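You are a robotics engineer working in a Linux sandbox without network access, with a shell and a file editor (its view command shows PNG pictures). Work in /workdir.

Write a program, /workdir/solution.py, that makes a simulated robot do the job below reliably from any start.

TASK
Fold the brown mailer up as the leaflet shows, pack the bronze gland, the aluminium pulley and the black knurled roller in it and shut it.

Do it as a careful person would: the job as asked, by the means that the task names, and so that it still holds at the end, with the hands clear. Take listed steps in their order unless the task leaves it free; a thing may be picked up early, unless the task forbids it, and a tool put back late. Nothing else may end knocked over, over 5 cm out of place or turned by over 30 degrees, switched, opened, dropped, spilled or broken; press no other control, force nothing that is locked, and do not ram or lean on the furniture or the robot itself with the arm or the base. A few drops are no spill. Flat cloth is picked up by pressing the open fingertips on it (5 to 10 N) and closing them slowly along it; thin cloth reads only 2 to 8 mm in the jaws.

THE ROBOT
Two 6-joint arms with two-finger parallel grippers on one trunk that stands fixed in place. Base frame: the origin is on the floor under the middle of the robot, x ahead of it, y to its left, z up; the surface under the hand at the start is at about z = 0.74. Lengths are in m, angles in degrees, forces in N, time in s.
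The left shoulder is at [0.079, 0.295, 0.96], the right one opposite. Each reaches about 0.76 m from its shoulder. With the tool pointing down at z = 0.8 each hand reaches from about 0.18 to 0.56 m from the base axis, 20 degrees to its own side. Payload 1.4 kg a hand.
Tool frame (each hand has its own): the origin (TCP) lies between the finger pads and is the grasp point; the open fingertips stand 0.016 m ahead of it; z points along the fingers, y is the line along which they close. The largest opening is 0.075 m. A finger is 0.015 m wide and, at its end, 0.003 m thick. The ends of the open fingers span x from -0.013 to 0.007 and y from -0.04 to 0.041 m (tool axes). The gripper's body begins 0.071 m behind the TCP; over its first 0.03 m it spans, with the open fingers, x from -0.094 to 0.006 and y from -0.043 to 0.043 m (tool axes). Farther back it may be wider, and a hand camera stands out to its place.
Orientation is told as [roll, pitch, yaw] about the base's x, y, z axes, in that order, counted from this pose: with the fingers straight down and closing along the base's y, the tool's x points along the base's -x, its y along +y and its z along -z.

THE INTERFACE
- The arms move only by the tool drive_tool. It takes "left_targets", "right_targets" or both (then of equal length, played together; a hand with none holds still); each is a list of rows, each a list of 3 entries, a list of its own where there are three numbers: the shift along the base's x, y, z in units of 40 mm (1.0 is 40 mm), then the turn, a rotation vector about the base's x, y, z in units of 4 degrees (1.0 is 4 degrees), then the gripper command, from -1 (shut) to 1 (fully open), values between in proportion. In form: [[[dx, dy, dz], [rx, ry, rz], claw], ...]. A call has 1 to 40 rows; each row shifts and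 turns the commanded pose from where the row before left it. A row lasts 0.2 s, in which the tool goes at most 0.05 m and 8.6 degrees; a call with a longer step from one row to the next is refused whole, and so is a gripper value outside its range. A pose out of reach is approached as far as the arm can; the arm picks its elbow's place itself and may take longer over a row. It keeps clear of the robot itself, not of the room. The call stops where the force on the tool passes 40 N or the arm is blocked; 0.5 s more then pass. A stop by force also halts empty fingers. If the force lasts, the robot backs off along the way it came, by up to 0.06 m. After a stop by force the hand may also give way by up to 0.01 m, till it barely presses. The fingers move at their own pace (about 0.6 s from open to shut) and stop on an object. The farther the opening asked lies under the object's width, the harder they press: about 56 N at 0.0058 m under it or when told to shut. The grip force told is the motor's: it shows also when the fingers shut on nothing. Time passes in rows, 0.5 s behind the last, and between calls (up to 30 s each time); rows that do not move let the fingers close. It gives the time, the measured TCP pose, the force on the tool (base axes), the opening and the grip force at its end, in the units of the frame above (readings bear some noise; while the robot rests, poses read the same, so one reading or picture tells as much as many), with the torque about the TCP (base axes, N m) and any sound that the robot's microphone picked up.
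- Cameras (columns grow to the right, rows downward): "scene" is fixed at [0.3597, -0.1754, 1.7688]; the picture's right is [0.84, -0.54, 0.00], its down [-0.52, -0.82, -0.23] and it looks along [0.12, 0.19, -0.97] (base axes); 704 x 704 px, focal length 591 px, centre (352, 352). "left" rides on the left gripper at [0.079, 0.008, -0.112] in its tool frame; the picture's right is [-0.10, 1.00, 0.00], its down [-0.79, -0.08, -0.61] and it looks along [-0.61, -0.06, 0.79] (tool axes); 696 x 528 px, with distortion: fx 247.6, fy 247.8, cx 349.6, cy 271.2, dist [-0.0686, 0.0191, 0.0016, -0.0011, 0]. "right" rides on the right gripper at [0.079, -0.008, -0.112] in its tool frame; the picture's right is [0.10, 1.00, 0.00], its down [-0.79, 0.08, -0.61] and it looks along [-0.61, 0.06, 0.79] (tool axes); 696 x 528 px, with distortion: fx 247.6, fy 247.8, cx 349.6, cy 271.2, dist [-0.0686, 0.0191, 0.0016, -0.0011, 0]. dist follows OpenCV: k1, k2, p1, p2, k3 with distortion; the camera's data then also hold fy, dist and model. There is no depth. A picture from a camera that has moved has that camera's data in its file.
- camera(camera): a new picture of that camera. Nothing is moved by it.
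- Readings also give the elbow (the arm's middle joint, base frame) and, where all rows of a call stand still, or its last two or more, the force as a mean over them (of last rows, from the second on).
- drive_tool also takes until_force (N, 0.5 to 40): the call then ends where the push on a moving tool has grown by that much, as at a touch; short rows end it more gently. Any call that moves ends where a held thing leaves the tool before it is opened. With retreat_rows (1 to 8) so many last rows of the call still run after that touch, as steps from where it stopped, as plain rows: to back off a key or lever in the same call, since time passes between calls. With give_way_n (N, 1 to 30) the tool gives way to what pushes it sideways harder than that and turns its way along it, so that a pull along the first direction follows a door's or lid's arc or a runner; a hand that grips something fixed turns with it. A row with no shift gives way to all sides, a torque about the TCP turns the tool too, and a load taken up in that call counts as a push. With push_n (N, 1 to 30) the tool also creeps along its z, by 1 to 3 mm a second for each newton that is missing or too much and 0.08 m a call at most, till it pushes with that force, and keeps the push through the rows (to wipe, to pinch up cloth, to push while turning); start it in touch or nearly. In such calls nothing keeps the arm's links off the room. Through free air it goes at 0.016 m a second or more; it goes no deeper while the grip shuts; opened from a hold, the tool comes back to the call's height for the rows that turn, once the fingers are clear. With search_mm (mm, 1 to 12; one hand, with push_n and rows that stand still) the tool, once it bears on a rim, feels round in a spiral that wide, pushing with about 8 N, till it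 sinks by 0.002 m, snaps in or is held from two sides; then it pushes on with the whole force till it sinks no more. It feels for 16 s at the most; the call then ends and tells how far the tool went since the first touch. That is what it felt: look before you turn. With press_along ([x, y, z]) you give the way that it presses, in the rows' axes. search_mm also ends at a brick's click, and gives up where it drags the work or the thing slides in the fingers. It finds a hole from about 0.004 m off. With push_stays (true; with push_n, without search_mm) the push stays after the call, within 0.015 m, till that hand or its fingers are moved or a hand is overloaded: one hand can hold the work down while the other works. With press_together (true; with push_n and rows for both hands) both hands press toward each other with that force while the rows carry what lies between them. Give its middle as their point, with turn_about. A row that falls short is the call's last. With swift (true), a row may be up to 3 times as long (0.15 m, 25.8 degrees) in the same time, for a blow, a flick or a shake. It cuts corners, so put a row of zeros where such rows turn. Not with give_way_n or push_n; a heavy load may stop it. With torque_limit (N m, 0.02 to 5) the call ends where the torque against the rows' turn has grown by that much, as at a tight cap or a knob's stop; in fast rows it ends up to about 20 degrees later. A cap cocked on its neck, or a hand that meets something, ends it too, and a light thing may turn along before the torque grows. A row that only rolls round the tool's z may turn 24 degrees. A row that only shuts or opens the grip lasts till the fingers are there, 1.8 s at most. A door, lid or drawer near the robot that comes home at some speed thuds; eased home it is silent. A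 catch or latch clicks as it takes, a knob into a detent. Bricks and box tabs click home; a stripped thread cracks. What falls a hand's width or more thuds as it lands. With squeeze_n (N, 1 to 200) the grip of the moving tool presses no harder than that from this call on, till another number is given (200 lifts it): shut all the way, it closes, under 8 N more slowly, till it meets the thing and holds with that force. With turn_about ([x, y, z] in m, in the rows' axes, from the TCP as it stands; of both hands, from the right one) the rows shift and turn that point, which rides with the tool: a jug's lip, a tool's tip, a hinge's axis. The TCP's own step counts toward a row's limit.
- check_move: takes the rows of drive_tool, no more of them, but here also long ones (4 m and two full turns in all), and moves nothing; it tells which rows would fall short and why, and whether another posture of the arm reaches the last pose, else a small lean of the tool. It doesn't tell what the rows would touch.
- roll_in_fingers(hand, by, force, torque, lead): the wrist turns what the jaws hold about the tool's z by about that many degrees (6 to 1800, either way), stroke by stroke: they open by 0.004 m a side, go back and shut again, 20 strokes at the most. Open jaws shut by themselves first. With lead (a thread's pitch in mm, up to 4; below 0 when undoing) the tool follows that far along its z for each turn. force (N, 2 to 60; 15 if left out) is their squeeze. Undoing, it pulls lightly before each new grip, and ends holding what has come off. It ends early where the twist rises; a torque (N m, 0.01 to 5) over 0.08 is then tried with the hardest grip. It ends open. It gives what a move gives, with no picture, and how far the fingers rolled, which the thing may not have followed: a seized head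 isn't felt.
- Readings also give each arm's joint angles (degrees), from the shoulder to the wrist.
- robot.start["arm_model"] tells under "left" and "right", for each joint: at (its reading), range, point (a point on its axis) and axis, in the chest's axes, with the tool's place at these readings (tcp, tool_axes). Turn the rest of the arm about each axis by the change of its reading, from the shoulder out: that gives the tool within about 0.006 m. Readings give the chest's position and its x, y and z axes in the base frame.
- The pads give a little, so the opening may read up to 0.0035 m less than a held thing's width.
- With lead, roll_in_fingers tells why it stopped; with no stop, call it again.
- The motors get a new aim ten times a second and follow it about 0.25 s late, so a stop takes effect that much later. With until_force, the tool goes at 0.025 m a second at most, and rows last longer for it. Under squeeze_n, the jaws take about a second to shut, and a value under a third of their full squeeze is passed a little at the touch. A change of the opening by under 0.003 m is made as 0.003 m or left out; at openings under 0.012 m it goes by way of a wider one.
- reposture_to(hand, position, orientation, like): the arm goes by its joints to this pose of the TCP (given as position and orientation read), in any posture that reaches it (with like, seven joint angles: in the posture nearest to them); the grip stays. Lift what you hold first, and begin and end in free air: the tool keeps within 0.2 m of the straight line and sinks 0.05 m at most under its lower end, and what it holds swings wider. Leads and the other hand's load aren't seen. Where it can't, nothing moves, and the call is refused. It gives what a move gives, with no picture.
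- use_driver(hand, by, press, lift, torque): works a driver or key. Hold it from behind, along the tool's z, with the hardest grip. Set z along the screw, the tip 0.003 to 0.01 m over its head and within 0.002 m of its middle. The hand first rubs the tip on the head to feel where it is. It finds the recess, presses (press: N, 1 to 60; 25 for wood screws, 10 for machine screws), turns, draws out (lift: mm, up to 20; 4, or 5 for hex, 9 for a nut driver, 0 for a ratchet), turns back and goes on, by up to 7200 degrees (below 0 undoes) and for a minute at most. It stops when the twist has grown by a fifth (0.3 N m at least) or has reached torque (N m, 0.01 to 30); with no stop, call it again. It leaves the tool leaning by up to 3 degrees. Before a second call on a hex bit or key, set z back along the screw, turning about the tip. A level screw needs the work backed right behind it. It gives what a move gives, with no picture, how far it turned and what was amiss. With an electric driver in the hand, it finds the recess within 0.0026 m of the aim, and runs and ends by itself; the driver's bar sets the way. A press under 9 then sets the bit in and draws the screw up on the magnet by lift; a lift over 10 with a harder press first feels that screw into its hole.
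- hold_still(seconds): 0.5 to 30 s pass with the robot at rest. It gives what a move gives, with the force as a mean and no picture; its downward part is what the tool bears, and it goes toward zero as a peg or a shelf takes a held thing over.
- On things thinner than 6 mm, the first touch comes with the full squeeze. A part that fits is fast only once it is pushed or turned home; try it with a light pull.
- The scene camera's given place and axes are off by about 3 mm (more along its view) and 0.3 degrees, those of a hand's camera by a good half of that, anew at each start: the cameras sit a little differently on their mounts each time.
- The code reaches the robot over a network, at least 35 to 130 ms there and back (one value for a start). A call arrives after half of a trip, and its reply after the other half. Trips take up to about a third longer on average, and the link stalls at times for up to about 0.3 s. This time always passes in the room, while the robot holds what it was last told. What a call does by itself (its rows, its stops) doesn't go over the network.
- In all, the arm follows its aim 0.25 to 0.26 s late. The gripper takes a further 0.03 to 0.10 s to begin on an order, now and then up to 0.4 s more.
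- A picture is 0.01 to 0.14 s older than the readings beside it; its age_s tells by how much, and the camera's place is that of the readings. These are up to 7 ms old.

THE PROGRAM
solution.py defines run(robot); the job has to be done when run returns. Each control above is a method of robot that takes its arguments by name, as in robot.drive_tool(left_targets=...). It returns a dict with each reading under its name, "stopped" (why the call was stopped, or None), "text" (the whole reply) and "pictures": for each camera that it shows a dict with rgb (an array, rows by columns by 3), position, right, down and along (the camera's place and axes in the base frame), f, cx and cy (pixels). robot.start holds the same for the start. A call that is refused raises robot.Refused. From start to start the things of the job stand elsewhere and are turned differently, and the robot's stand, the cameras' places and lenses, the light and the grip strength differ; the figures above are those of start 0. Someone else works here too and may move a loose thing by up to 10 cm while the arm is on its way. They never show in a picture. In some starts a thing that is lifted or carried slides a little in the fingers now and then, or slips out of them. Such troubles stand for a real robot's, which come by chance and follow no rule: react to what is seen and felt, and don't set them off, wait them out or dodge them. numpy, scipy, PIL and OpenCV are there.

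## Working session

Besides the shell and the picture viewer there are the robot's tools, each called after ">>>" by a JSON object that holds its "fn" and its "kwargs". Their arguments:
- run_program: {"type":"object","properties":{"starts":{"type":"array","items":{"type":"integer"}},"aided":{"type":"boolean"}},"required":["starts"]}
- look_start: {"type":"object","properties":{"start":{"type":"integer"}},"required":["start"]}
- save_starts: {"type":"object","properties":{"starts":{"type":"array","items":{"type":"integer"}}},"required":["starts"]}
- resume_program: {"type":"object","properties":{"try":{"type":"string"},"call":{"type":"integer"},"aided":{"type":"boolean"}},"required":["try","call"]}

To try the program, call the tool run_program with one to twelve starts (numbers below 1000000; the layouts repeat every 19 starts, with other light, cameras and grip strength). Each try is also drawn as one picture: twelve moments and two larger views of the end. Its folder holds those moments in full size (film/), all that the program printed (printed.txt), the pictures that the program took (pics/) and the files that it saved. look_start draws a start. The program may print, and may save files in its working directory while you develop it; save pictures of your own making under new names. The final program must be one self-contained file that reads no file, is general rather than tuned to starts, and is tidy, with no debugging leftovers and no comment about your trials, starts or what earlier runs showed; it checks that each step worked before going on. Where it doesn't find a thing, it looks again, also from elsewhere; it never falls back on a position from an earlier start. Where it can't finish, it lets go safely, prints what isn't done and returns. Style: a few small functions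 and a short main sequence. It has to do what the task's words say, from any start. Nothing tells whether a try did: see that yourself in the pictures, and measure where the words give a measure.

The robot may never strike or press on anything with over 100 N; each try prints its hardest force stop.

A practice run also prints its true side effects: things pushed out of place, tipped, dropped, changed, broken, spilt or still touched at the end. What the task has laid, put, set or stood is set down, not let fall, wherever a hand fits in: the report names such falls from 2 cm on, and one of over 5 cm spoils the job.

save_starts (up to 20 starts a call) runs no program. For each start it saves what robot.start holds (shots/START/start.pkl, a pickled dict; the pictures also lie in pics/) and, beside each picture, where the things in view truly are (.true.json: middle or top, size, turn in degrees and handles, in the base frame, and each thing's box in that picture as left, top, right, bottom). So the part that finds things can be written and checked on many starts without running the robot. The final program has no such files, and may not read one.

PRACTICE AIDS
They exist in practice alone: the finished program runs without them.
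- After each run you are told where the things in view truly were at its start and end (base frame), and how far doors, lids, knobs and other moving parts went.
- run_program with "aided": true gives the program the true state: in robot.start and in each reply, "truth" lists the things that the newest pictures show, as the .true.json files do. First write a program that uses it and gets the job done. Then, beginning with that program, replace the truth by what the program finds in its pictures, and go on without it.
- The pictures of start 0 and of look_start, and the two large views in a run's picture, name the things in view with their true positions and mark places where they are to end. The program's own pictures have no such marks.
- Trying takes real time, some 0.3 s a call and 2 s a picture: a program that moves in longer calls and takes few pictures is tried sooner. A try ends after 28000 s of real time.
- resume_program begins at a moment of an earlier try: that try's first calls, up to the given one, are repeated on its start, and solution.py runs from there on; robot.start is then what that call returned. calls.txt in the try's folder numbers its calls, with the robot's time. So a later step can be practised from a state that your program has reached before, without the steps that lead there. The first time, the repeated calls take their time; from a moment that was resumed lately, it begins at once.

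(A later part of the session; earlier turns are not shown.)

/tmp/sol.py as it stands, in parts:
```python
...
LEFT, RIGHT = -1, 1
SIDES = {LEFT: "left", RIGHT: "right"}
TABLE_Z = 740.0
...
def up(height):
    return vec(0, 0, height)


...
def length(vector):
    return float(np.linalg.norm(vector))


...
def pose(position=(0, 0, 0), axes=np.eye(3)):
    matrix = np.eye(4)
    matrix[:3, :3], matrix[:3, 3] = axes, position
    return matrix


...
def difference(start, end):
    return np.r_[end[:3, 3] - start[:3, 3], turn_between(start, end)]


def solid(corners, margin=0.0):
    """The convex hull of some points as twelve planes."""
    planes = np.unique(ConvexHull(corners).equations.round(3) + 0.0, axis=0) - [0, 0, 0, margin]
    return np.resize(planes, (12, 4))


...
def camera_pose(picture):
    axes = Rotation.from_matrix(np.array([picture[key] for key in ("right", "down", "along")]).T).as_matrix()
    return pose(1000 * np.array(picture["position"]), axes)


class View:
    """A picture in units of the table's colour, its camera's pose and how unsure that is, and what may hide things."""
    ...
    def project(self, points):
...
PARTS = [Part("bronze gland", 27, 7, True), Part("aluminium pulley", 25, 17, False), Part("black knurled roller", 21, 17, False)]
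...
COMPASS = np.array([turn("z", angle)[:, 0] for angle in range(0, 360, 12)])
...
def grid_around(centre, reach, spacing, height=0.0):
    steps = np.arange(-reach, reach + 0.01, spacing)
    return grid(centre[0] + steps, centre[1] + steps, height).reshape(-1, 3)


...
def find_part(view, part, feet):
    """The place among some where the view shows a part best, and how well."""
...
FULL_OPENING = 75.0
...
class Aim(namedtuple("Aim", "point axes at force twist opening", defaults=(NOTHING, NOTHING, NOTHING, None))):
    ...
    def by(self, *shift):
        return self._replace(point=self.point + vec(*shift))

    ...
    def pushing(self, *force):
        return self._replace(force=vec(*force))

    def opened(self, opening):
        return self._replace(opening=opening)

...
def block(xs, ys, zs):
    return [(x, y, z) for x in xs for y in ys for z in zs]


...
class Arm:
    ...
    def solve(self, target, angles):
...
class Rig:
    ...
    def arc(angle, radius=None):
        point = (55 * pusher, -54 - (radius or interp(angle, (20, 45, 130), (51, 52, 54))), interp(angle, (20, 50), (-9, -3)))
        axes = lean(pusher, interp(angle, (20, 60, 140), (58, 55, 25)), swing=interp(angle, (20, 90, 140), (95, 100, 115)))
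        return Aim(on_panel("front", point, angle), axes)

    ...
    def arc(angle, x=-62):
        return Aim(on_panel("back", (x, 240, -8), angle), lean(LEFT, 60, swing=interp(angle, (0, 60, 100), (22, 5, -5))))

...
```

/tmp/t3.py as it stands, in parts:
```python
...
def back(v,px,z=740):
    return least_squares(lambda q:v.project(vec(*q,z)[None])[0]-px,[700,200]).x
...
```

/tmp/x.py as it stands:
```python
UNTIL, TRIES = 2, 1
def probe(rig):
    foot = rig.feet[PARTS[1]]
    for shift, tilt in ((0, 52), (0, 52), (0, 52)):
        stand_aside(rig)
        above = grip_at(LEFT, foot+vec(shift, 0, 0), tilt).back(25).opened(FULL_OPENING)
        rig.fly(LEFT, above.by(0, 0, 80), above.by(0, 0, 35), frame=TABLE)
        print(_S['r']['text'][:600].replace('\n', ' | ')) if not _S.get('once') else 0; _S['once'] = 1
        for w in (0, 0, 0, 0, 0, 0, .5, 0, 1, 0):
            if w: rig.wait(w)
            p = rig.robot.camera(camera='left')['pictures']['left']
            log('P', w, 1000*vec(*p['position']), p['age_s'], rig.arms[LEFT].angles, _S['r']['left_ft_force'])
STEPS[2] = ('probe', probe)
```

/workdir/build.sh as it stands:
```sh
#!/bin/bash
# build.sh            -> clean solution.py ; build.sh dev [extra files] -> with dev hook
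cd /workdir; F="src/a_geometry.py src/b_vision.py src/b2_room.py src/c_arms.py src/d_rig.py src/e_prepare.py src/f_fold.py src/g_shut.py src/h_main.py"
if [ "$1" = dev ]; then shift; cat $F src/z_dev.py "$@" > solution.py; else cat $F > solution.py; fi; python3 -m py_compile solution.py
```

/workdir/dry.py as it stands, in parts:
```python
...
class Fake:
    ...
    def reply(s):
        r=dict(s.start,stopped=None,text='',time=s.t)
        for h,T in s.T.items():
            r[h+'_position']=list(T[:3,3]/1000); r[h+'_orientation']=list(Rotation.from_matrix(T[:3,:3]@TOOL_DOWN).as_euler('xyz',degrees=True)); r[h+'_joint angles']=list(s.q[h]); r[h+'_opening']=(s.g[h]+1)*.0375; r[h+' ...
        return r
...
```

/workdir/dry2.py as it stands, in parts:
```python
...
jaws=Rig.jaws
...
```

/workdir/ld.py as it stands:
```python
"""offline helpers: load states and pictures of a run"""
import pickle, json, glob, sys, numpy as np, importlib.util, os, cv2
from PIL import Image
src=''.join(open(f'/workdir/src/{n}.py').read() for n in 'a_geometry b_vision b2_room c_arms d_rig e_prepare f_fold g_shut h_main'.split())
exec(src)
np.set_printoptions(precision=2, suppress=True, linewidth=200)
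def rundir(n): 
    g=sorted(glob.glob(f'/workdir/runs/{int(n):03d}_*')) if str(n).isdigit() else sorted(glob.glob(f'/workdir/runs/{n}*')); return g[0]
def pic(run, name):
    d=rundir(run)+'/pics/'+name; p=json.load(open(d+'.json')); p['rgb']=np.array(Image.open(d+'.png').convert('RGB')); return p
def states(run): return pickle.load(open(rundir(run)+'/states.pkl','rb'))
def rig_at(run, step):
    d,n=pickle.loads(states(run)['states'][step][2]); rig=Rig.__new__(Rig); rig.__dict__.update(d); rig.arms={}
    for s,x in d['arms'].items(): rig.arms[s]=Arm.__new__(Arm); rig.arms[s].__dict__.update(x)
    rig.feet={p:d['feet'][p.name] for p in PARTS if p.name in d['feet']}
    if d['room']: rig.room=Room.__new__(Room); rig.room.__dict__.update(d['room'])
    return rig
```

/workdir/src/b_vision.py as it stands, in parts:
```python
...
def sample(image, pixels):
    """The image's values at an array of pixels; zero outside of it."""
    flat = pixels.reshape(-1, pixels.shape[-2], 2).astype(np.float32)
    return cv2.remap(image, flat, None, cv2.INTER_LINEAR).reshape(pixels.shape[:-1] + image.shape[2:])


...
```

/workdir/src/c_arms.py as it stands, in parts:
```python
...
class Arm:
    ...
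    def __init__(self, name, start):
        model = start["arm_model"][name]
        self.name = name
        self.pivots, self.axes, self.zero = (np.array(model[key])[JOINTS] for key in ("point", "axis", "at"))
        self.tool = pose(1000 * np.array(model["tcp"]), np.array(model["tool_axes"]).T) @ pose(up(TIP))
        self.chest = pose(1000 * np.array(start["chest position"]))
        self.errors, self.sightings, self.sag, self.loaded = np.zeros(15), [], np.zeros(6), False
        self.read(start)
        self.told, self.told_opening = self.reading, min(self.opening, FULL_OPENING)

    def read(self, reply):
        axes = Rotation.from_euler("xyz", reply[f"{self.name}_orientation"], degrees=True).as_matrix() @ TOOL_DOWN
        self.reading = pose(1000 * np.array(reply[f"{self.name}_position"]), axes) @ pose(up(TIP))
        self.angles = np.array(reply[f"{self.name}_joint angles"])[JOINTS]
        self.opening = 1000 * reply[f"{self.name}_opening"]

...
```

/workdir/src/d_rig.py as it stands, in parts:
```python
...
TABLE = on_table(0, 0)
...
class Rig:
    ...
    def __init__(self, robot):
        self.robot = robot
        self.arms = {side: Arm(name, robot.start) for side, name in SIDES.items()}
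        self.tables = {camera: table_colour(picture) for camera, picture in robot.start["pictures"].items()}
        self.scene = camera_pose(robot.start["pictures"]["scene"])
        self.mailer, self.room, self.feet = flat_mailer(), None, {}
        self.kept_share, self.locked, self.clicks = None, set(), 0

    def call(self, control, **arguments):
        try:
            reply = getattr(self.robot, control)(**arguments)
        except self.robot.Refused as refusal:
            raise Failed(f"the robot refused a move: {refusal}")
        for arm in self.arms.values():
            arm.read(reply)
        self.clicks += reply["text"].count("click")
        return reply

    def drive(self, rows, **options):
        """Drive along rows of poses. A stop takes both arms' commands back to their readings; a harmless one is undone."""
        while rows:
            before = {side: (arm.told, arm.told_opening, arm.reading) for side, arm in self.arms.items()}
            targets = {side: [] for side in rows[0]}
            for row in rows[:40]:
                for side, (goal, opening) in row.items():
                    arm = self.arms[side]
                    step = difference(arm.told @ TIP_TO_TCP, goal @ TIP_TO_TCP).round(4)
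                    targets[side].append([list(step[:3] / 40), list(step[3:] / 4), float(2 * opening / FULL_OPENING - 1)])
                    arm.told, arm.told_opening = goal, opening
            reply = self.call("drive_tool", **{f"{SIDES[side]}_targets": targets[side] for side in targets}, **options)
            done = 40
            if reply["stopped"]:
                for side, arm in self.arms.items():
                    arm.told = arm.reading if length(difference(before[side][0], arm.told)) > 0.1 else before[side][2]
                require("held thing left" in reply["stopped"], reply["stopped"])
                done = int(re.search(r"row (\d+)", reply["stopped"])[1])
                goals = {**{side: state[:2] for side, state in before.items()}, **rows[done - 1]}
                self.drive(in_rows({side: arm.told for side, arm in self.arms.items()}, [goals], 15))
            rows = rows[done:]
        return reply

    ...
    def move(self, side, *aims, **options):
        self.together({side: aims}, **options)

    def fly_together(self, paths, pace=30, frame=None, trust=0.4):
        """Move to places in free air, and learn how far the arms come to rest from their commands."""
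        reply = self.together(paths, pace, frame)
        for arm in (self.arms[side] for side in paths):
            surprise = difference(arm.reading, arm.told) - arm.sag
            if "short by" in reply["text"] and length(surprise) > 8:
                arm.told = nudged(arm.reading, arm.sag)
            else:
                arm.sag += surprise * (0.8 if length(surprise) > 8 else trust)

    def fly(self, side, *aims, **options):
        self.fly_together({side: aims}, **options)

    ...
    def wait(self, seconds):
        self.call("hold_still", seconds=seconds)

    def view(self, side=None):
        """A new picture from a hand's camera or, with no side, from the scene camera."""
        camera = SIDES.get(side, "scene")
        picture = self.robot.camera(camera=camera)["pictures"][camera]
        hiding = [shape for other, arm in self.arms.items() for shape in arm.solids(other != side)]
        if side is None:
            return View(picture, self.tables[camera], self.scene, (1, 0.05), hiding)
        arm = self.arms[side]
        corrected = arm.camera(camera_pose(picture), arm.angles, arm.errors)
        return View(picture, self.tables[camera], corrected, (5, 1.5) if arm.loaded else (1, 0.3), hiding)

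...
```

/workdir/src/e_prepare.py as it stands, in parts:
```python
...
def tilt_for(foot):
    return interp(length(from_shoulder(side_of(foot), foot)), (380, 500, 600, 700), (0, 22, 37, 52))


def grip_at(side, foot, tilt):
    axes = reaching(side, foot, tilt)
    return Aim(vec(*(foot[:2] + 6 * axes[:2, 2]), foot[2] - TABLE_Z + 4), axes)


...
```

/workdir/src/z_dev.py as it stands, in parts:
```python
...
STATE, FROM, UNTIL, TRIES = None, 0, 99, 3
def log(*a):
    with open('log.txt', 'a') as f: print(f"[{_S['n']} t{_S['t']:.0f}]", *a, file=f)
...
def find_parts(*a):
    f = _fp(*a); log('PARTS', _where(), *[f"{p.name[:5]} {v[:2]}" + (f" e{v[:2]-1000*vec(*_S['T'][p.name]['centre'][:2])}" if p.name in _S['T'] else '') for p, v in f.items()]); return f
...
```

View /workdir/v/a.png

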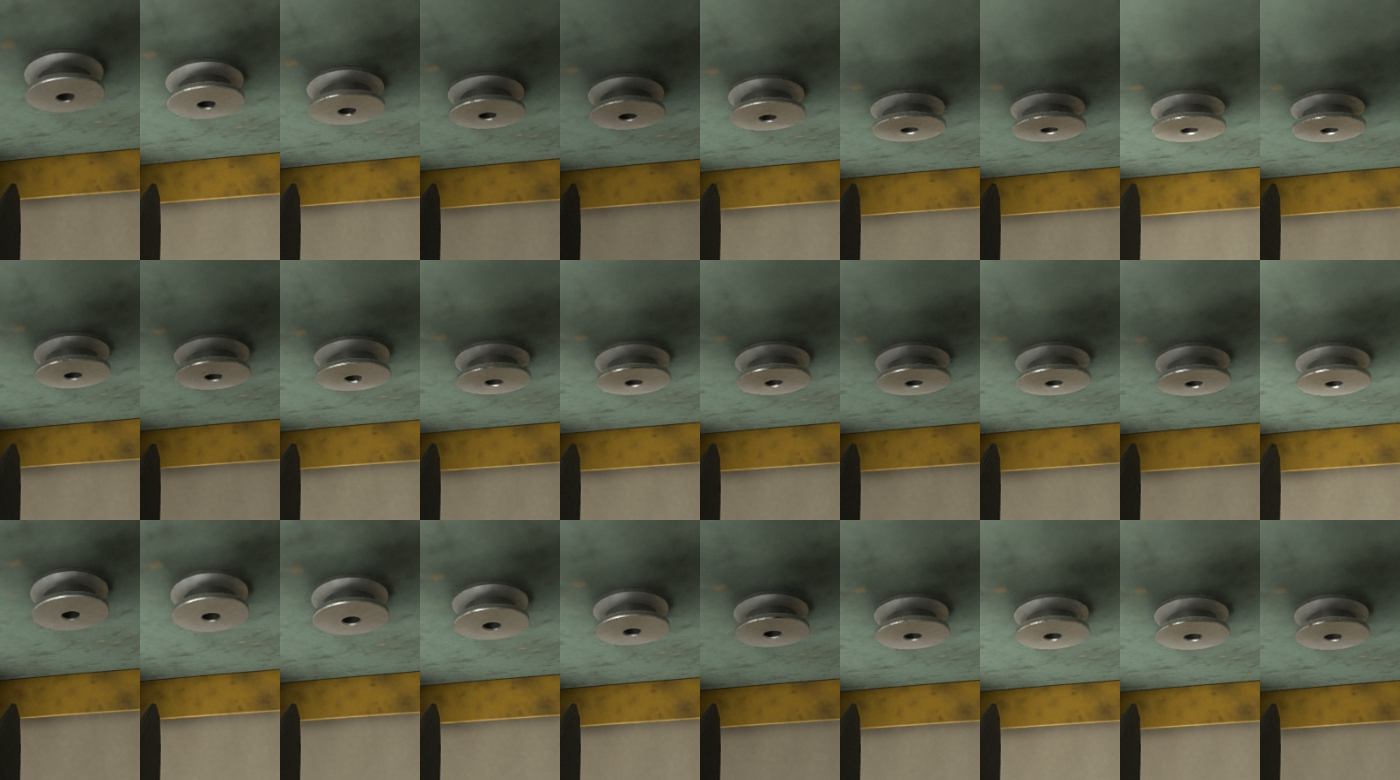

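```bash
cd /workdir; python3 - <<'E'
import re
def sub(f,a,b,n=1):
    s=open(f).read(); assert s.count(a)>=1,(f,a); open(f,'w').write(s.replace(a,b) if n==0 else s.replace(a,b,n))
f='src/d_rig.py'
sub(f,"self.kept_share, self.locked, self.clicks = None, set(), 0","self.kept_share, self.locked, self.clicks, self.swaying = None, set(), 0, False")
sub(f,"""        self.clicks += reply["text"].count("click")
""","""        self.clicks += reply["text"].count("click")
        self.swaying = control == "drive_tool"
""")
sub(f,"""        camera = SIDES.get(side, "scene")
""","""        if self.swaying:
            self.wait(0.8)
        camera = SIDES.get(side, "scene")
""")
sub(f,"""                    arm.told = arm.reading if length(difference(before[side][0], arm.told)) > 0.1 else before[side][2]
""","""                    arm.told = arm.reading if length(difference(before[side][0], arm.told)) > 0.1 else before[side][2]
                    arm.sag_known = False
""")
sub(f,"def fly_together(self, paths, pace=30, frame=None, trust=0.4):","def fly_together(self, paths, pace=30, frame=None, trust=0.15):")
sub(f,"""            else:
                arm.sag += surprise * (0.8 if length(surprise) > 8 else trust)
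""","""            elif trust:
                arm.sag += surprise * (trust if arm.sag_known and length(surprise) < 14 else 0.8)
                arm.sag_known = True
""")
sub('src/c_arms.py',"self.errors, self.sightings, self.sag, self.loaded = np.zeros(15), [], np.zeros(6), False","self.errors, self.sightings, self.loaded = np.zeros(15), [], False\n        self.sag, self.sag_known = np.zeros(6), False")
E
cat > ed.py <<'E'
def sub(f,a,b,n=1):
    f='/workdir/src/'+f+'.py' if '/' not in f else f
    s=open(f).read(); assert s.count(a)==1 or (n==0 and s.count(a)),(f,s.count(a),a); open(f,'w').write(s.replace(a,b))
E
echo 'UNTIL, TRIES = 6, 1' > /tmp/x.py; ./build.sh dev /tmp/x.py; python3 dry2.py 0 0.63 6 | tail -3
```

```text
mailer [438, 74, -60] edge 276.0
dry ok 1 74 calls 132 s
```

>>> {"fn": "run_program", "kwargs": {"starts": [19,10,4,7], "aided": true}}

```text
start 19: the program ran to its end; ended at 142 s after 101 calls; force stops 0; side effects: none; picture: runs/082_start19/film.png
truly, at the start (base frame, m): brown mailer middle [0.438, 0.074, 0.741], turned -60.0 degrees; bronze gland middle [0.469, 0.304, 0.748], turned 146.0 degrees; brown mailer inside top [0.442, 0.076, 0.743], turned -60.0 degrees; aluminium pulley middle [0.77, 0.261, 0.748], turned 176.0 degrees; black knurled roller middle [0.632, -0.307, 0.748], turned 83.0 degrees; brown mailer left inner wall middle [0.336, 0.25, 0.741], turned to 0.0 degrees (shut 90.0, open 0.0); brown mailer right front ear middle [0.423, -0.072, 0.741], turned to -0.0 degrees (shut 90.0, open 0.0); brown mailer left wall top middle [0.354, 0.22, 0.741], turned to 0.0 degrees (shut 90.0, open 0.0); brown mailer left outer wall middle [0.372, 0.188, 0.741], turned to -0.0 degrees (shut 90.0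, open 0.0); brown mailer left front ear middle [0.305, 0.134, 0.741], turned to -0.0 degrees (shut 90.0, open 0.0); brown mailer front wall middle [0.363, 0.031, 0.741], turned to 0.0 degrees (shut 90.0, open 0.0); brown mailer left back ear middle [0.453, 0.22, 0.741], turned to 0.0 degrees (shut 90.0, open 0.0); brown mailer right outer wall middle [0.504, -0.04, 0.741], turned to -0.0 degrees (shut 90.0, open 0.0); brown mailer right wall top middle [0.522, -0.071, 0.741], turned to 0.0 degrees (shut 90.0, open 0.0); brown mailer right inner wall middle [0.54, -0.102, 0.741], turned to 0.0 degrees (shut 90.0, open 0.0); brown mailer left lid wing middle [0.532, 0.257, 0.741], turned to 0.0 degrees (shut 90.0, open 0.0)
truly, at the end (base frame, m): brown mailer middle [0.438, 0.074, 0.741], turned -60.0 degrees; bronze gland middle [0.364, 0.434, 0.748], turned 170.0 degrees; brown mailer inside top [0.442, 0.076, 0.743], turned -60.0 degrees; aluminium pulley middle [0.77, 0.261, 0.748], turned 176.0 degrees; black knurled roller middle [0.632, -0.307, 0.748], turned 83.0 degrees; brown mailer left wall top middle [0.354, 0.22, 0.741], turned to 0.0 degrees (shut 90.0, open 0.0); brown mailer left inner wall middle [0.336, 0.25, 0.741], turned to 0.0 degrees (shut 90.0, open 0.0); brown mailer left outer wall middle [0.372, 0.188, 0.741], turned to -0.0 degrees (shut 90.0, open 0.0); brown mailer left back ear middle [0.453, 0.22, 0.741], turned to 0.0 degrees (shut 90.0, open 0.0); brown mailer left front ear middle [0.305, 0.134, 0.741], turned to -0.0 degrees (shut 90.0, open 0.0); brown mailer left lid wing middle [0.532, 0.257, 0.741], turned to 0.0 degrees (shut 90.0, open 0.0); brown mailer right front ear middle [0.423, -0.072, 0.741], turned to -0.0 degrees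 (shut 90.0, open 0.0); brown mailer back wall middle [0.514, 0.118, 0.741], turned to -0.0 degrees (shut 90.0, open 0.0); brown mailer front wall middle [0.363, 0.031, 0.741], turned to 0.0 degrees (shut 90.0, open 0.0); brown mailer right inner wall middle [0.54, -0.102, 0.741], turned to 0.0 degrees (shut 90.0, open 0.0); brown mailer lid middle [0.588, 0.16, 0.741], turned to -0.0 degrees (shut 90.0, open 0.0)
truly, parts that move: brown mailer left inner wall turns from 90 (shut) to 0 (open) degrees: 0 at the start, 0 to 0 on the way, 0 at the end; brown mailer right front ear turns from 90 (shut) to 0 (open) degrees: -0 at the start, -0 to -0 on the way, -0 at the end; brown mailer left wall top turns from 90 (shut) to 0 (open) degrees: 0 at the start, 0 to 0 on the way, 0 at the end; brown mailer left outer wall turns from 90 (shut) to 0 (open) degrees: -0 at the start, -0 to -0 on the way, -0 at the end; brown mailer left front ear turns from 90 (shut) to 0 (open) degrees: -0 at the start, -0 to -0 on the way, -0 at the end; brown mailer front wall turns from 90 (shut) to 0 (open) degrees: 0 at the start, 0 to 0 on the way, 0 at the end; brown mailer left back ear turns from 90 (shut) to 0 (open) degrees: 0 at the start, 0 to 0 on the way, 0 at the end; brown mailer right outer wall turns from 90 (shut) to 0 (open) degrees: -0 at the start, -0 to -0 on the way, -0 at the end
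t131 3 put the aluminium pulley aside: the aluminium pulley cannot be picked up
GAVE UP
k None t 142

start 10: the program ran to its end; ended at 234 s after 179 calls; force stops 0; side effects: none; picture: runs/082_start10/film.png
truly, at the start (base frame, m): brown mailer middle [0.371, 0.037, 0.741], turned -101.0 degrees; bronze gland middle [0.336, 0.265, 0.748], turned -47.0 degrees; brown mailer inside top [0.375, 0.036, 0.743], turned -101.0 degrees; aluminium pulley middle [0.535, 0.243, 0.748], turned -148.0 degrees; black knurled roller middle [0.556, -0.235, 0.748], turned 101.0 degrees; brown mailer right outer wall middle [0.346, -0.092, 0.741], turned to -0.0 degrees (shut 90.0, open 0.0); brown mailer left front ear middle [0.31, 0.17, 0.741], turned to -0.0 degrees (shut 90.0, open 0.0); brown mailer right wall top middle [0.339, -0.128, 0.741], turned to 0.0 degrees (shut 90.0, open 0.0); brown mailer left outer wall middle [0.397, 0.166, 0.741], turned to -0.0 degrees (shut 90.0, open 0.0); brown mailer left wall top middle [0.404, 0.201, 0.741], turned to 0.0 degrees (shut 90.0, open 0.0); brown mailer right front ear middle [0.265, -0.064, 0.741], turned to -0.0 degrees (shut 90.0, open 0.0); brown mailer right inner wall middle [0.333, -0.163, 0.741], turned to 0.0 degrees (shut 90.0, open 0.0); brown mailer left inner wall middle [0.41, 0.236, 0.741], turned to 0.0 degrees (shut 90.0, open 0.0); brown mailer right back ear middle [0.433, -0.096, 0.741], turned to 0.0 degrees (shut 90.0, open 0.0); brown mailer left back ear middle [0.478, 0.137, 0.741], turned to 0.0 degrees (shut 90.0, open 0.0); brown mailer front wall middle [0.286, 0.053, 0.741], turned to 0.0 degrees (shut 90.0, open 0.0)
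truly, at the end (base frame, m): brown mailer middle [0.398, -0.049, 0.741], turned -161.0 degrees; bronze gland middle [0.37, 0.441, 0.748], turned -15.0 degrees; brown mailer inside top [0.399, -0.053, 0.743], turned -161.0 degrees; aluminium pulley middle [0.457, 0.441, 0.748], turned -122.0 degrees; black knurled roller middle [0.374, -0.439, 0.748], turned 70.0 degrees; brown mailer back wall middle [0.426, -0.132, 0.741], turned to -0.0 degrees (shut 90.0, open 0.0); brown mailer front wall middle [0.379, 0.005, 0.774], turned to 84.6 degrees (shut 90.0, open 0.0); brown mailer left back ear middle [0.538, -0.092, 0.742], turned to 0.0 degrees (shut 90.0, open 0.0); brown mailer lid middle [0.453, -0.213, 0.742], turned to 0.2 degrees (shut 90.0, open 0.0); brown mailer right back ear middle [0.313, -0.169, 0.742], turned to 0.0 degrees (shut 90.0, open 0.0); brown mailer left outer wall middle [0.522, -0.007, 0.742], turned to 0.0 degrees (shut 90.0, open 0.0); brown mailer left front ear middle [0.491, 0.045, 0.773], turned to -4.9 degrees (shut 90.0, open 0.0); brown mailer left lid wing middle [0.559, -0.177, 0.742], turned to 0.0 degrees (shut 90.0, open 0.0); brown mailer right outer wall middle [0.273, -0.092, 0.741], turned to -0.0 degrees (shut 90.0, open 0.0); brown mailer right front ear middle [0.266, -0.032, 0.773], turned to -4.9 degrees (shut 90.0, open 0.0); brown mailer right lid wing middle [0.348, -0.248, 0.742], turned to 0.0 degrees (shut 90.0, open 0.0)
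truly, parts that move: brown mailer right outer wall turns from 90 (shut) to 0 (open) degrees: -0 at the start, -0 to -0 on the way, -0 at the end; brown mailer left front ear turns from 90 (shut) to 0 (open) degrees: -0 at the start, -16.5 to -0 on the way, -4.9 at the end; brown mailer right wall top turns from 90 (shut) to 0 (open) degrees: 0 at the start, 0 to 0 on the way, 0 at the end; brown mailer left outer wall turns from 90 (shut) to 0 (open) degrees: -0 at the start, -0 to -0 on the way, 0 at the end; brown mailer left wall top turns from 90 (shut) to 0 (open) degrees: 0 at the start, 0 to 0 on the way, -0 at the end; brown mailer right front ear turns from 90 (shut) to 0 (open) degrees: -0 at the start, -16.5 to -0 on the way, -4.9 at the end; brown mailer right inner wall turns from 90 (shut) to 0 (open) degrees: 0 at the start, 0 to 0 on the way, 0 at the end; brown mailer left inner wall turns from 90 (shut) to 0 (open) degrees: 0 at the start, 0 to 0 on the way, 0 at the end
ALL DONE
k 0.63 t 234

start 4: the program ran to its end; ended at 197 s after 163 calls; force stops 0; side effects: none; picture: runs/082_start4/film.png
truly, at the start (base frame, m): brown mailer middle [0.5, -0.004, 0.741], turned 35.0 degrees; bronze gland middle [0.38, 0.416, 0.748], turned 142.0 degrees; brown mailer inside top [0.497, 0.0, 0.743], turned 35.0 degrees; aluminium pulley middle [0.486, 0.318, 0.748], turned -1.0 degrees; black knurled roller middle [0.382, -0.178, 0.748], turned -124.0 degrees; brown mailer tuck flap middle [0.355, 0.205, 0.741], turned to -0.0 degrees (shut 90.0, open 0.0); brown mailer lid middle [0.401, 0.138, 0.741], turned to -0.0 degrees (shut 90.0, open 0.0); brown mailer left back ear middle [0.353, -0.001, 0.741], turned to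 0.0 degrees (shut 90.0, open 0.0); brown mailer left inner wall middle [0.332, -0.12, 0.741], turned to 0.0 degrees (shut 90.0, open 0.0); brown mailer left wall top middle [0.362, -0.099, 0.741], turned to 0.0 degrees (shut 90.0, open 0.0); brown mailer left lid wing middle [0.31, 0.075, 0.741], turned to 0.0 degrees (shut 90.0, open 0.0); brown mailer left outer wall middle [0.391, -0.079, 0.741], turned to -0.0 degrees (shut 90.0, open 0.0); brown mailer right lid wing middle [0.493, 0.201, 0.741], turned to 0.0 degrees (shut 90.0, open 0.0); brown mailer back wall middle [0.45, 0.068, 0.741], turned to -0.0 degrees (shut 90.0, open 0.0); brown mailer left front ear middle [0.451, -0.142, 0.741], turned to -0.0 degrees (shut 90.0, open 0.0); brown mailer right back ear middle [0.549, 0.134, 0.741], turned to 0.0 degrees (shut 90.0, open 0.0)
truly, at the end (base frame, m): brown mailer middle [0.402, 0.042, 0.741], turned -15.0 degrees; bronze gland middle [0.38, 0.416, 0.748], turned 142.0 degrees; brown mailer inside top [0.403, 0.046, 0.743], turned -15.0 degrees; aluminium pulley middle [0.543, 0.432, 0.748], turned 11.0 degrees; black knurled roller middle [0.371, -0.446, 0.748], turned -169.0 degrees; brown mailer back wall middle [0.425, 0.126, 0.741], turned to -0.0 degrees (shut 90.0, open 0.0); brown mailer front wall middle [0.387, -0.011, 0.774], turned to 87.7 degrees (shut 90.0, open 0.0); brown mailer lid middle [0.448, 0.209, 0.742], turned to 0.3 degrees (shut 90.0, open 0.0); brown mailer right back ear middle [0.539, 0.093, 0.742], turned to 0.0 degrees (shut 90.0, open 0.0); brown mailer left back ear middle [0.31, 0.157, 0.742], turned to 0.1 degrees (shut 90.0, open 0.0); brown mailer right outer wall middle [0.528, 0.007, 0.742], turned to 0.0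 degrees (shut 90.0, open 0.0); brown mailer right lid wing middle [0.555, 0.179, 0.742], turned to 0.0 degrees (shut 90.0, open 0.0); brown mailer right front ear middle [0.499, -0.048, 0.773], turned to -13.9 degrees (shut 90.0, open 0.0); brown mailer left outer wall middle [0.275, 0.078, 0.742], turned to 0.0 degrees (shut 90.0, open 0.0); brown mailer left lid wing middle [0.34, 0.238, 0.742], turned to 0.1 degrees (shut 90.0, open 0.0); brown mailer left front ear middle [0.271, 0.015, 0.773], turned to -13.9 degrees (shut 90.0, open 0.0)
truly, parts that move: brown mailer tuck flap turns from 90 (shut) to 0 (open) degrees: -0 at the start, -0 to -0 on the way, -0 at the end; brown mailer lid turns from 90 (shut) to 0 (open) degrees: -0 at the start, -0 to 0.3 on the way, 0.3 at the end; brown mailer left back ear turns from 90 (shut) to 0 (open) degrees: 0 at the start, 0 to 0.1 on the way, 0.1 at the end; brown mailer left inner wall turns from 90 (shut) to 0 (open) degrees: 0 at the start, 0 to 0 on the way, -0 at the end; brown mailer left wall top turns from 90 (shut) to 0 (open) degrees: 0 at the start, 0 to 0 on the way, -0 at the end; brown mailer left lid wing turns from 90 (shut) to 0 (open) degrees: 0 at the start, 0 to 0.1 on the way, 0.1 at the end; brown mailer left outer wall turns from 90 (shut) to 0 (open) degrees: -0 at the start, -0 to -0 on the way, 0 at the end; brown mailer right lid wing turns from 90 (shut) to 0 (open) degrees: 0 at the start, 0 to 0 on the way, 0 at the end
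ALL DONE
k 0.63 t 196

start 7: the program ran to its end; ended at 198 s after 149 calls; force stops 0; side effects: none; picture: runs/082_start7/film.png
truly, at the start (base frame, m): brown mailer middle [0.269, -0.01, 0.741], turned -84.0 degrees; bronze gland middle [0.514, 0.248, 0.748], turned -40.0 degrees; brown mailer inside top [0.273, -0.01, 0.743], turned -84.0 degrees; aluminium pulley middle [0.586, 0.149, 0.748], turned -85.0 degrees; black knurled roller middle [0.381, -0.418, 0.748], turned -176.0 degrees; brown mailer right inner wall middle [0.289, -0.213, 0.741], turned to 0.0 degrees (shut 90.0, open 0.0); brown mailer right wall top middle [0.285, -0.177, 0.741], turned to 0.0 degrees (shut 90.0, open 0.0); brown mailer right back ear middle [0.366, -0.12, 0.741], turned to 0.0 degrees (shut 90.0, open 0.0); brown mailer right outer wall middle [0.282, -0.141, 0.741], turned to -0.0 degrees (shut 90.0, open 0.0); brown mailer right lid wing middle [0.451, -0.104, 0.741], turned to 0.0 degrees (shut 90.0, open 0.0); brown mailer right front ear middle [0.195, -0.137, 0.741], turned to -0.0 degrees (shut 90.0, open 0.0); brown mailer back wall middle [0.356, -0.001, 0.741], turned to -0.0 degrees (shut 90.0, open 0.0); brown mailer lid middle [0.441, 0.007, 0.741], turned to -0.0 degrees (shut 90.0, open 0.0); brown mailer front wall middle [0.183, -0.018, 0.741], turned to -0.0 degrees (shut 90.0, open 0.0); brown mailer tuck flap middle [0.522, 0.015, 0.741], turned to -0.0 degrees (shut 90.0, open 0.0); brown mailer left back ear middle [0.342, 0.117, 0.741], turned to 0.0 degrees (shut 90.0, open 0.0)
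truly, at the end (base frame, m): brown mailer middle [0.399, 0.062, 0.741], turned -21.0 degrees; bronze gland middle [0.368, 0.444, 0.748], turned -8.0 degrees; brown mailer inside top [0.4, 0.066, 0.743], turned -21.0 degrees; aluminium pulley middle [0.46, 0.446, 0.748], turned -49.0 degrees; black knurled roller middle [0.381, -0.418, 0.748], turned -176.0 degrees; brown mailer back wall middle [0.43, 0.144, 0.741], turned to -0.0 degrees (shut 90.0, open 0.0); brown mailer front wall middle [0.381, 0.014, 0.774], turned to 93.6 degrees (shut 90.0, open 0.0); brown mailer right back ear middle [0.541, 0.1, 0.742], turned to 0.0 degrees (shut 90.0, open 0.0); brown mailer lid middle [0.46, 0.224, 0.742], turned to 0.2 degrees (shut 90.0, open 0.0); brown mailer right outer wall middle [0.522, 0.016, 0.742], turned to 0.0 degrees (shut 90.0, open 0.0); brown mailer left back ear middle [0.318, 0.184, 0.742], turned to 0.0 degrees (shut 90.0, open 0.0); brown mailer right lid wing middle [0.564, 0.184, 0.742], turned to 0.0 degrees (shut 90.0, open 0.0); brown mailer right front ear middle [0.482, -0.04, 0.774], turned to -36.8 degrees (shut 90.0, open 0.0); brown mailer left outer wall middle [0.276, 0.109, 0.742], turned to 0.0 degrees (shut 90.0, open 0.0); brown mailer left lid wing middle [0.356, 0.263, 0.742], turned to 0.0 degrees (shut 90.0, open 0.0); brown mailer right wall top middle [0.556, 0.003, 0.742], turned to -0.0 degrees (shut 90.0, open 0.0)
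truly, parts that move: brown mailer right inner wall turns from 90 (shut) to 0 (open) degrees: 0 at the start, 0 to 0 on the way, 0 at the end; brown mailer right wall top turns from 90 (shut) to 0 (open) degrees: 0 at the start, 0 to 0 on the way, -0 at the end; brown mailer right back ear turns from 90 (shut) to 0 (open) degrees: 0 at the start, 0 to 0 on the way, 0 at the end; brown mailer right outer wall turns from 90 (shut) to 0 (open) degrees: -0 at the start, -0 to -0 on the way, 0 at the end; brown mailer right lid wing turns from 90 (shut) to 0 (open) degrees: 0 at the start, 0 to 0 on the way, 0 at the end; brown mailer right front ear turns from 90 (shut) to 0 (open) degrees: -0 at the start, -69.3 to -0 on the way, -36.8 at the end; brown mailer back wall turns from 90 (shut) to 0 (open) degrees: -0 at the start, -0 to 0.4 on the way, -0 at the end; brown mailer lid turns from 90 (shut) to 0 (open) degrees: -0 at the start, -0 to 0.2 on the way, 0.2 at the end
ALL DONE
k 0.63 t 197
```

```bash
cd /workdir; cat > lg.sh <<'E'
#!/bin/bash
# lg.sh RUN START FROM [TO] [mv]
f=$(ls -d /workdir/runs/$(printf %03d $1)_start$2)/log.txt
awk -v a=$3 -v b=${4:-99} '/=====/{s=$4} s>=a && s<=b' $f | { if [ -z "$5" ]; then grep -v "  mv\|CAL"; else grep -v CAL; fi; } | sed 's/<noted//; s/fly_together<//; s/  */ /g' | cut -c1-${W:-190}
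E
chmod +x lg.sh; ./lg.sh 82 19 3 3 mv | head -24; grep CAL runs/082_start19/log.txt | tail -6 | cut -c1-120; ./lg.sh 82 7 5; ./lg.sh 82 4 6;  ./lg.sh 82 10 6
```

```text
[51 t61] ===== 3 put the aluminium pulley aside k None
[52 t65] mv fly l [755. 264.8 54.4] e[ 4.9 1.8 13.8]
[54 t66] PARTS see_again<pick_up
[55 t70] mv stand_aside l [250. 430. 200.] e[ -1.8 -1.5 -11.4] r [ 250. -430. 200.] e[ 2.4 2.1 -2.8]
[59 t71] PARTS whereabouts<pick_up bronz [364. 438.] e[0. 4.] black [ 630. -305.] e[-2. 2.] alumi [770. 264.] e[0. 3.]
[60 t78] mv fly l [755. 264.8 54.4] e[ 1.1 -0.4 -2.8]
[62 t79] PARTS see_again<pick_up
[63 t83] mv stand_aside l [250. 430. 200.] e[ 0.1 -4.1 -10.2] r [ 250. -430. 200.] e[ 2.7 1.6 -2.6]
[67 t84] PARTS whereabouts<pick_up bronz [364. 438.] e[0. 4.] black [ 630. -305.] e[-2. 2.] alumi [770. 264.] e[0. 3.]
[68 t91] mv fly l [755. 264.8 54.4] e[ 2.3 -0.9 5.2]
[70 t92] PARTS see_again<pick_up
[71 t96] mv stand_aside l [250. 430. 200.] e[ 2.8 -1.5 -9.9] r [ 250. -430. 200.] e[ 3. 1.8 -2.4]
[75 t97] PARTS whereabouts<pick_up bronz [364. 438.] e[0. 4.] black [ 630. -305.] e[-2. 2.] alumi [770. 264.] e[0. 3.]
[76 t104] mv fly l [755. 264.8 54.4] e[ 2. -0.1 12. ]
[78 t105] PARTS see_again<pick_up
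[79 t109] mv stand_aside l [250. 430. 200.] e[ -1.3 -0. -11.8] r [ 250. -430. 200.] e[ 3.2 1.7 -2.4]
[83 t110] PARTS whereabouts<pick_up bronz [364. 438.] e[0. 4.] black [ 630. -305.] e[-2. 2.] alumi [770. 264.] e[0. 3.]
[84 t117] mv fly l [755. 264.8 54.4] e[ 4.4 -0.8 8.1]
[86 t118] PARTS see_again<pick_up
[87 t122] mv stand_aside l [250. 430. 200.] e[-2.2 0.1 -9. ] r [ 250. -430. 200.] e[ 3.1 1.3 -2.2]
[91 t123] PARTS whereabouts<pick_up bronz [364. 438.] e[0. 4.] black [ 630. -305.] e[-2. 2.] alumi [770. 264.] e[0. 3.]
[92 t130] mv fly l [755. 264.8 54.4] e[ 1.1 2.4 -2.2]
[94 t131] PARTS see_again<pick_up
[94 t131] EXC the aluminium pulley cannot be picked up
[27 t34] CAL left 6 [ 1.6  0.2 -0.7  0.6 -0.1 -0. ] [ 0.3  0.4 -0.2  0.2 -0.  -0.1] [228.9   1. ]
[28 t34] CAL right 6 [ 3.7  0.7 -2.8 -0.4  0.   0.3] [ 1.8 -0.3 -2.1 -0.1 -0.1  0.3] [189.2   1. ]
[31 t38] CAL left 7 [ 1.6  1.6 -1.8 -0.5 -0.2  0. ] [ 0.6  0.3 -0.7 -0.4 -0.1 -0. ] [190.6   1. ]
[32 t38] CAL right 7 [ 2.2 -1.2 -2.1  0.4 -0.2  0.2] [ 1.6 -0.5 -1.4  0.3 -0.1  0.2] [247.2   0.9]
[35 t41] CAL left 8 [-2.5 -1.3 -0.7  0.3  0.1  0.7] [-1.7 -1.3  0.3  0.2  0.1  0.5] [108.6   1. ]
[36 t41] CAL right 8 [ 0.1 -2.  -0.6  0.3  0.5 -0.3] [ 0.4 -1.1  0.   0.2  0.5 -0.2] [166.9   1. ]
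[63 t83] ===== 5 turn the mailer k None
[68 t87] LOOK slide_sideways [264.5 -16.7 -84.3] [-4.5 -6.7 -0.3] sh0.94 
[76 t100] LOOK stroke<slide_sideways [369. 32.4 -53.3] [-5. -7.6 -0.3] sh0.98 
[84 t112] LOOK stroke<slide_sideways [393.7 51. -21.2] [-4.3 -6. -0.2] sh0.94 
[84 t112] ===== 6 fold the front wall k None
[87 t112] LOOK fold_front [393.7 51. -21.2] [-4.3 -6. -0.2] sh0.94 
[89 t119] jaws l 75.0 -> 74.9 0.0
[93 t132] jaws l 0 -> 73.3 9.9
[101 t137] LOOK fold_front [393.9 51.9 -21.3] [-4.1 -5.1 -0.3] sh0.95 F=23(25)
[115 t159] LOOK fold_front [394.2 55.1 -20.7] [-4.8 -6.9 0.3] sh0.91 F=101(97)
[120 t163] LOOK fold_front [394.6 55.7 -20.7] [-4.4 -6.3 0.3] sh0.96 F=55
[138 t185] LOOK fold_front [394.5 55.8 -20.7] [-4.5 -6.2 0.3] sh0.93 F=159 lfe=-40(-69) rfe=-23(-69)
[143 t190] LOOK fold_front [394.3 55.7 -20.7] [-4.7 -6.3 0.3] sh0.96 F=94 lfe=-37 rfe=-34(-37)
[149 t197] LOOK fold_front [394.8 55.6 -20.6] [-4.2 -6.4 0.4] sh0.96 F=93 lfe=-38 rfe=-36
[149 t197] END
[97 t115] ===== 6 fold the front wall k None
[100 t115] LOOK fold_front [402. 43.8 -16.2] [ 1. 6.8 -0.2] sh0.92 
[102 t121] jaws l 75.0 -> 75.1 0.1
[107 t135] jaws l 0 -> 74.4 13.4
[115 t140] LOOK fold_front [402.3 44.3 -16. ] [1.3 7.3 0. ] sh0.91 F=25(26)
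[129 t161] LOOK fold_front [403.2 47.4 -15.4] [ 1.2 5.4 -0.4] sh0.97 F=101(99) lfe=-4(0) rfe=-5(0)
[134 t165] LOOK fold_front [404.2 48.8 -15.4] [ 2.2 6.8 -0.4] sh0.94 F=56
[152 t186] LOOK fold_front [402.9 47.9 -15.7] [ 0.9 5.9 -0.7] sh0.93 F=148 lfe=-26(-30) rfe=-26(-30)
[157 t190] LOOK fold_front [403.7 48.4 -15.3] [ 1.7 6.4 -0.3] sh0.95 F=88 lfe=-13 rfe=-13
[163 t196] LOOK fold_front [403.8 48.8 -15.6] [ 1.8 6.8 -0.6] sh0.96 F=87 lfe=-13 rfe=-13
[163 t196] END
[112 t148] ===== 6 fold the front wall k None
[115 t148] LOOK fold_front [ 394.7 -46.7 -160.6] [-2.3 -1.7 0.4] sh0.89 
[117 t155] jaws r 75.0 -> 74.7 0.0
[124 t171] jaws r 0 -> 72.3 12.8
[132 t177] LOOK fold_front [ 394.4 -47.3 -160.7] [-2.6 -2.3 0.3] sh0.92 F=26
[146 t199] LOOK fold_front [ 395.7 -52.1 -161.1] [-2.3 -3.1 -0.1] sh0.91 F=95 lfe=4(0)
[151 t202] LOOK fold_front [ 395.8 -51.8 -161.1] [-2.2 -2.8 -0.1] sh0.86 F=54
[168 t222] LOOK fold_front [ 395.5 -51.2 -161.2] [-2.5 -2.2 -0.2] sh0.90 F=142 lfe=-9(-16) rfe=-16
[173 t227] LOOK fold_front [ 395.6 -51.1 -161.2] [-2.4 -2.1 -0.2] sh0.90 F=84 lfe=-6 rfe=-4
[179 t234] LOOK fold_front [ 395.5 -52.1 -161.1] [-2.5 -3.1 -0.1] sh0.93 F=83 lfe=-6 rfe=-5
[179 t234] END
```

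```bash
cd /workdir; ls runs/082_start19/pics | grep left.png | tail -14 | tr '\n' ' '; ./lg.sh 82 7 6 6 mv | grep -A8 "F=55" | tail -3;  ./lg.sh 82 7 6 6 mv | grep press_over;  ./lg.sh 82 4 6 6 mv | grep press_over; ./lg.sh 82 10 6 6 mv | grep press_over; cat > /tmp/t1.py <<'E'
exec(open('/workdir/ld.py').read())
rig=rig_at(82 if 0 else '082_start19',3); arm=rig.arms[LEFT]
fs=sorted(glob.glob(rundir('082_start19')+'/pics/*_left.png'))[-11::2]
W=Image.new('RGB',(1320,800))
for i,f in enumerate(fs):
  p=pic('082_start19',os.path.basename(f)[:-4])
  foot=rig.feet[PARTS[1]]; side=LEFT; tilt=tilt_for(foot)
  above=grip_at(side,foot,tilt).back(25).by(0,0,35)
  ang=arm.solve(TABLE@pose(above.point,above.axes),arm.angles)
  v=View(p,rig.tables['left'],arm.camera(camera_pose(p),ang,arm.errors),(1,.3),[solid(block((0,1),(0,1),(0,1)))])
  print([(find_part(v,part,grid_around(foot,130,4))) for part in PARTS])
  im=p['rgb'].copy()
  for h in (0,17):
    for q in v.project(foot+25*COMPASS+up(h)): im[int(q[1]+.5),int(q[0]+.5)]=(255,0,0)
  W.paste(Image.fromarray(im[110:243,265:412]).resize((440,400)),(440*(i%3),400*(i//3)))
W.save('v/a.png')
E
python3 /tmp/t1.py | sed 's/array//g; s/np.float32//g'
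```

```text
040_left.png 048_left.png 059_left.png 063_left.png 068_left.png 073_left.png 078_left.png 083_left.png 088_left.png 093_left.png 098_left.png 103_left.png 108_left.png 113_left.png [126 t170] mv move<sweep r [58.4 -8.3 44.4] e[ -6.1 -14.5 -7.6] F[ 0. 3.6 -3.8]
[127 t171] mv move<sweep r [60. -5.1 47.4] e[ -7.5 -16.8 -11.1] F[ 0. 4.2 -4.5]
[128 t172] mv move<sweep r [61.5 -2.1 50.2] e[ -9. -19.2 -14.3] F[ 0. 4.7 -5. ]
[130 t174] mv move<press_over r [ 55. -15.9 39.9] e[-2.6 -7. -5.2] F[ 0. 1.2 -5. ]
[131 t176] mv move<press_over r [ 55. -15.1 39. ] e[-3.5 -7.5 -5.9] F[ 0. 2.5 -10. ]
[132 t177] mv move<press_over r [ 55. -14. 37.9] e[-4.6 -7.2 -7.6] F[ 0. 3.7 -14.7]
[133 t178] mv move<press_over r [ 55. -11.7 35.2] e[-4.8 -8.2 -7.8] F[ 0. 4.4 -17.6]
[134 t179] mv move<press_over r [55. -9.3 32. ] e[-5.4 -8.9 -7.3] F[ 0. 4.8 -19.1]
[144 t175] mv move<press_over r [ 55. -15.9 39.9] e[-1.2 -5.3 -3.1] F[ 0. 1.2 -5. ]
[145 t176] mv move<press_over r [ 55. -15.3 39.3] e[-1.2 -5.8 -4.5] F[ 0. 2.4 -9.8]
[146 t177] mv move<press_over r [ 55. -14.1 38. ] e[-2.1 -6.4 -6.1] F[ 0. 3.4 -13.6]
[147 t178] mv move<press_over r [ 55. -12.2 35.8] e[-2.2 -6.9 -6.1] F[ 0. 4. -16.]
[148 t179] mv move<press_over r [ 55. -10.3 33.4] e[-2.7 -7.8 -5.7] F[ 0. 4.4 -17.5]
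[161 t214] mv move<press_over l [-55. -15.9 39.9] e[ 1.4 -0.7 -1.8] F[ 0. 1.2 -5. ]
[162 t214] mv move<press_over l [-55. -13.5 37.3] e[ 1.5 -2.7 0. ] F[ 0. 1.6 -6.5]
[163 t215] mv move<press_over l [-55. -13. 36.7] e[ 1.7 -2.9 0.1] F[ 0. 2. -8.]
[164 t216] mv move<press_over l [-55. -12.6 36.3] e[ 1.9 -2.9 -1.2] F[ 0. 2.4 -9.5]
[(([790., 263., 740.]), (0.298208)), (([789., 263., 740.]), (0.35186076)), (([798., 261., 740.]), (0.40129545))]
[(([795., 262., 740.]), (0.2581331)), (([738., 283., 740.]), (0.29135054)), (([804., 262., 740.]), (0.35612938))]
[(([836., 259., 740.]), (0.26328078)), (([797., 264., 740.]), (0.2979083)), (([802., 261., 740.]), (0.35998437))]
[(([836., 259., 740.]), (0.28074396)), (([795., 265., 740.]), (0.30423975)), (([802., 262., 740.]), (0.3951033))]
[(([793., 262., 740.]), (0.274028)), (([742., 282., 740.]), (0.30184963)), (([803., 263., 740.]), (0.40066162))]
[(([780., 265., 740.]), (0.26850137)), (([744., 268., 740.]), (0.31213152)), (([806., 261., 740.]), (0.3418634))]
```

View /workdir/v/a.png

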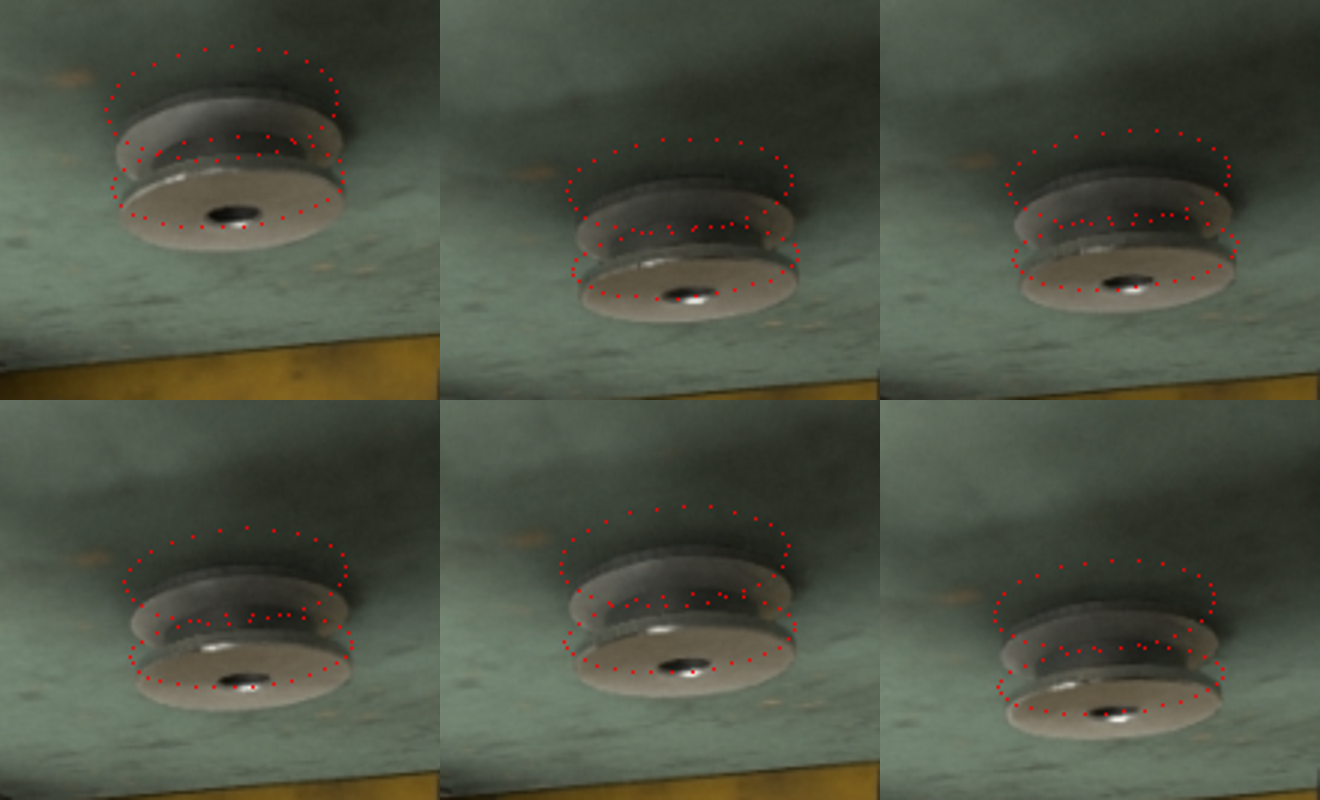

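```bash
cd /workdir; python3 - <<'E'
from ed import sub
sub('e_prepare','''    """Look with one hand near where a part was, and note where it is now or that it is lost."""
    found = find_parts([rig.view(side)], grid_around(rig.feet.pop(part), reach, 4))''','''    """Look near where a part was, and note where it is now or that it is lost."""
    found = find_parts([rig.view(), rig.view(side)], grid_around(rig.feet.pop(part), reach, 4))''')
sub('e_prepare','foot[2] - TABLE_Z + 4), axes)','foot[2] - TABLE_Z + 2), axes)')
sub('e_prepare','''        above = grip_at(side, foot, tilt).back(25).opened(FULL_OPENING)
        rig.fly(side, above.by(0, 0, 80), above.by(0, 0, 35), frame=TABLE)
''','''        above = grip_at(side, foot, tilt).back(interp(tilt, (25, 45), (25, 110))).opened(FULL_OPENING)
        rig.fly(side, above.by(0, 0, 70), above.by(0, 0, 35), frame=TABLE)
''')
sub('e_prepare','''        rig.move(side, grip.by(0, 0, 25), grip, pace=15, frame=TABLE)
        rig.jaws(side, 0, 55)''','''        rig.move(side, grip.back(25).by(0, 0, 12), grip.pushing(0, 0, -1.5), pace=12, frame=TABLE)
        rig.jaws(side, 0, 55)''')
sub('e_prepare','grip.by(0, 0, 10), grip, frame=TABLE)','grip.by(0, 0, 10), grip.pushing(0, 0, -1), frame=TABLE)')
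sub('g_shut','CARD + 5), lean','CARD + 2), lean')
sub('f_fold','''        force += np.clip(0.5 * (target - angle), 1.5, 5)
    return''','''        force += np.clip(0.5 * (target - angle), 1.5, 5)
    rig.move(side, arc(angle).pushing(0, -0.17 * outward * force, -0.7 * force))
    return''')
E
echo 'UNTIL, TRIES = 99, 1' > /tmp/x.py; ./build.sh dev /tmp/x.py; python3 dry2.py 0 0.63 6 | tail -3
```

```text
mailer [438, 74, -60] edge 276.0
dry ok 1 74 calls 134 s
```

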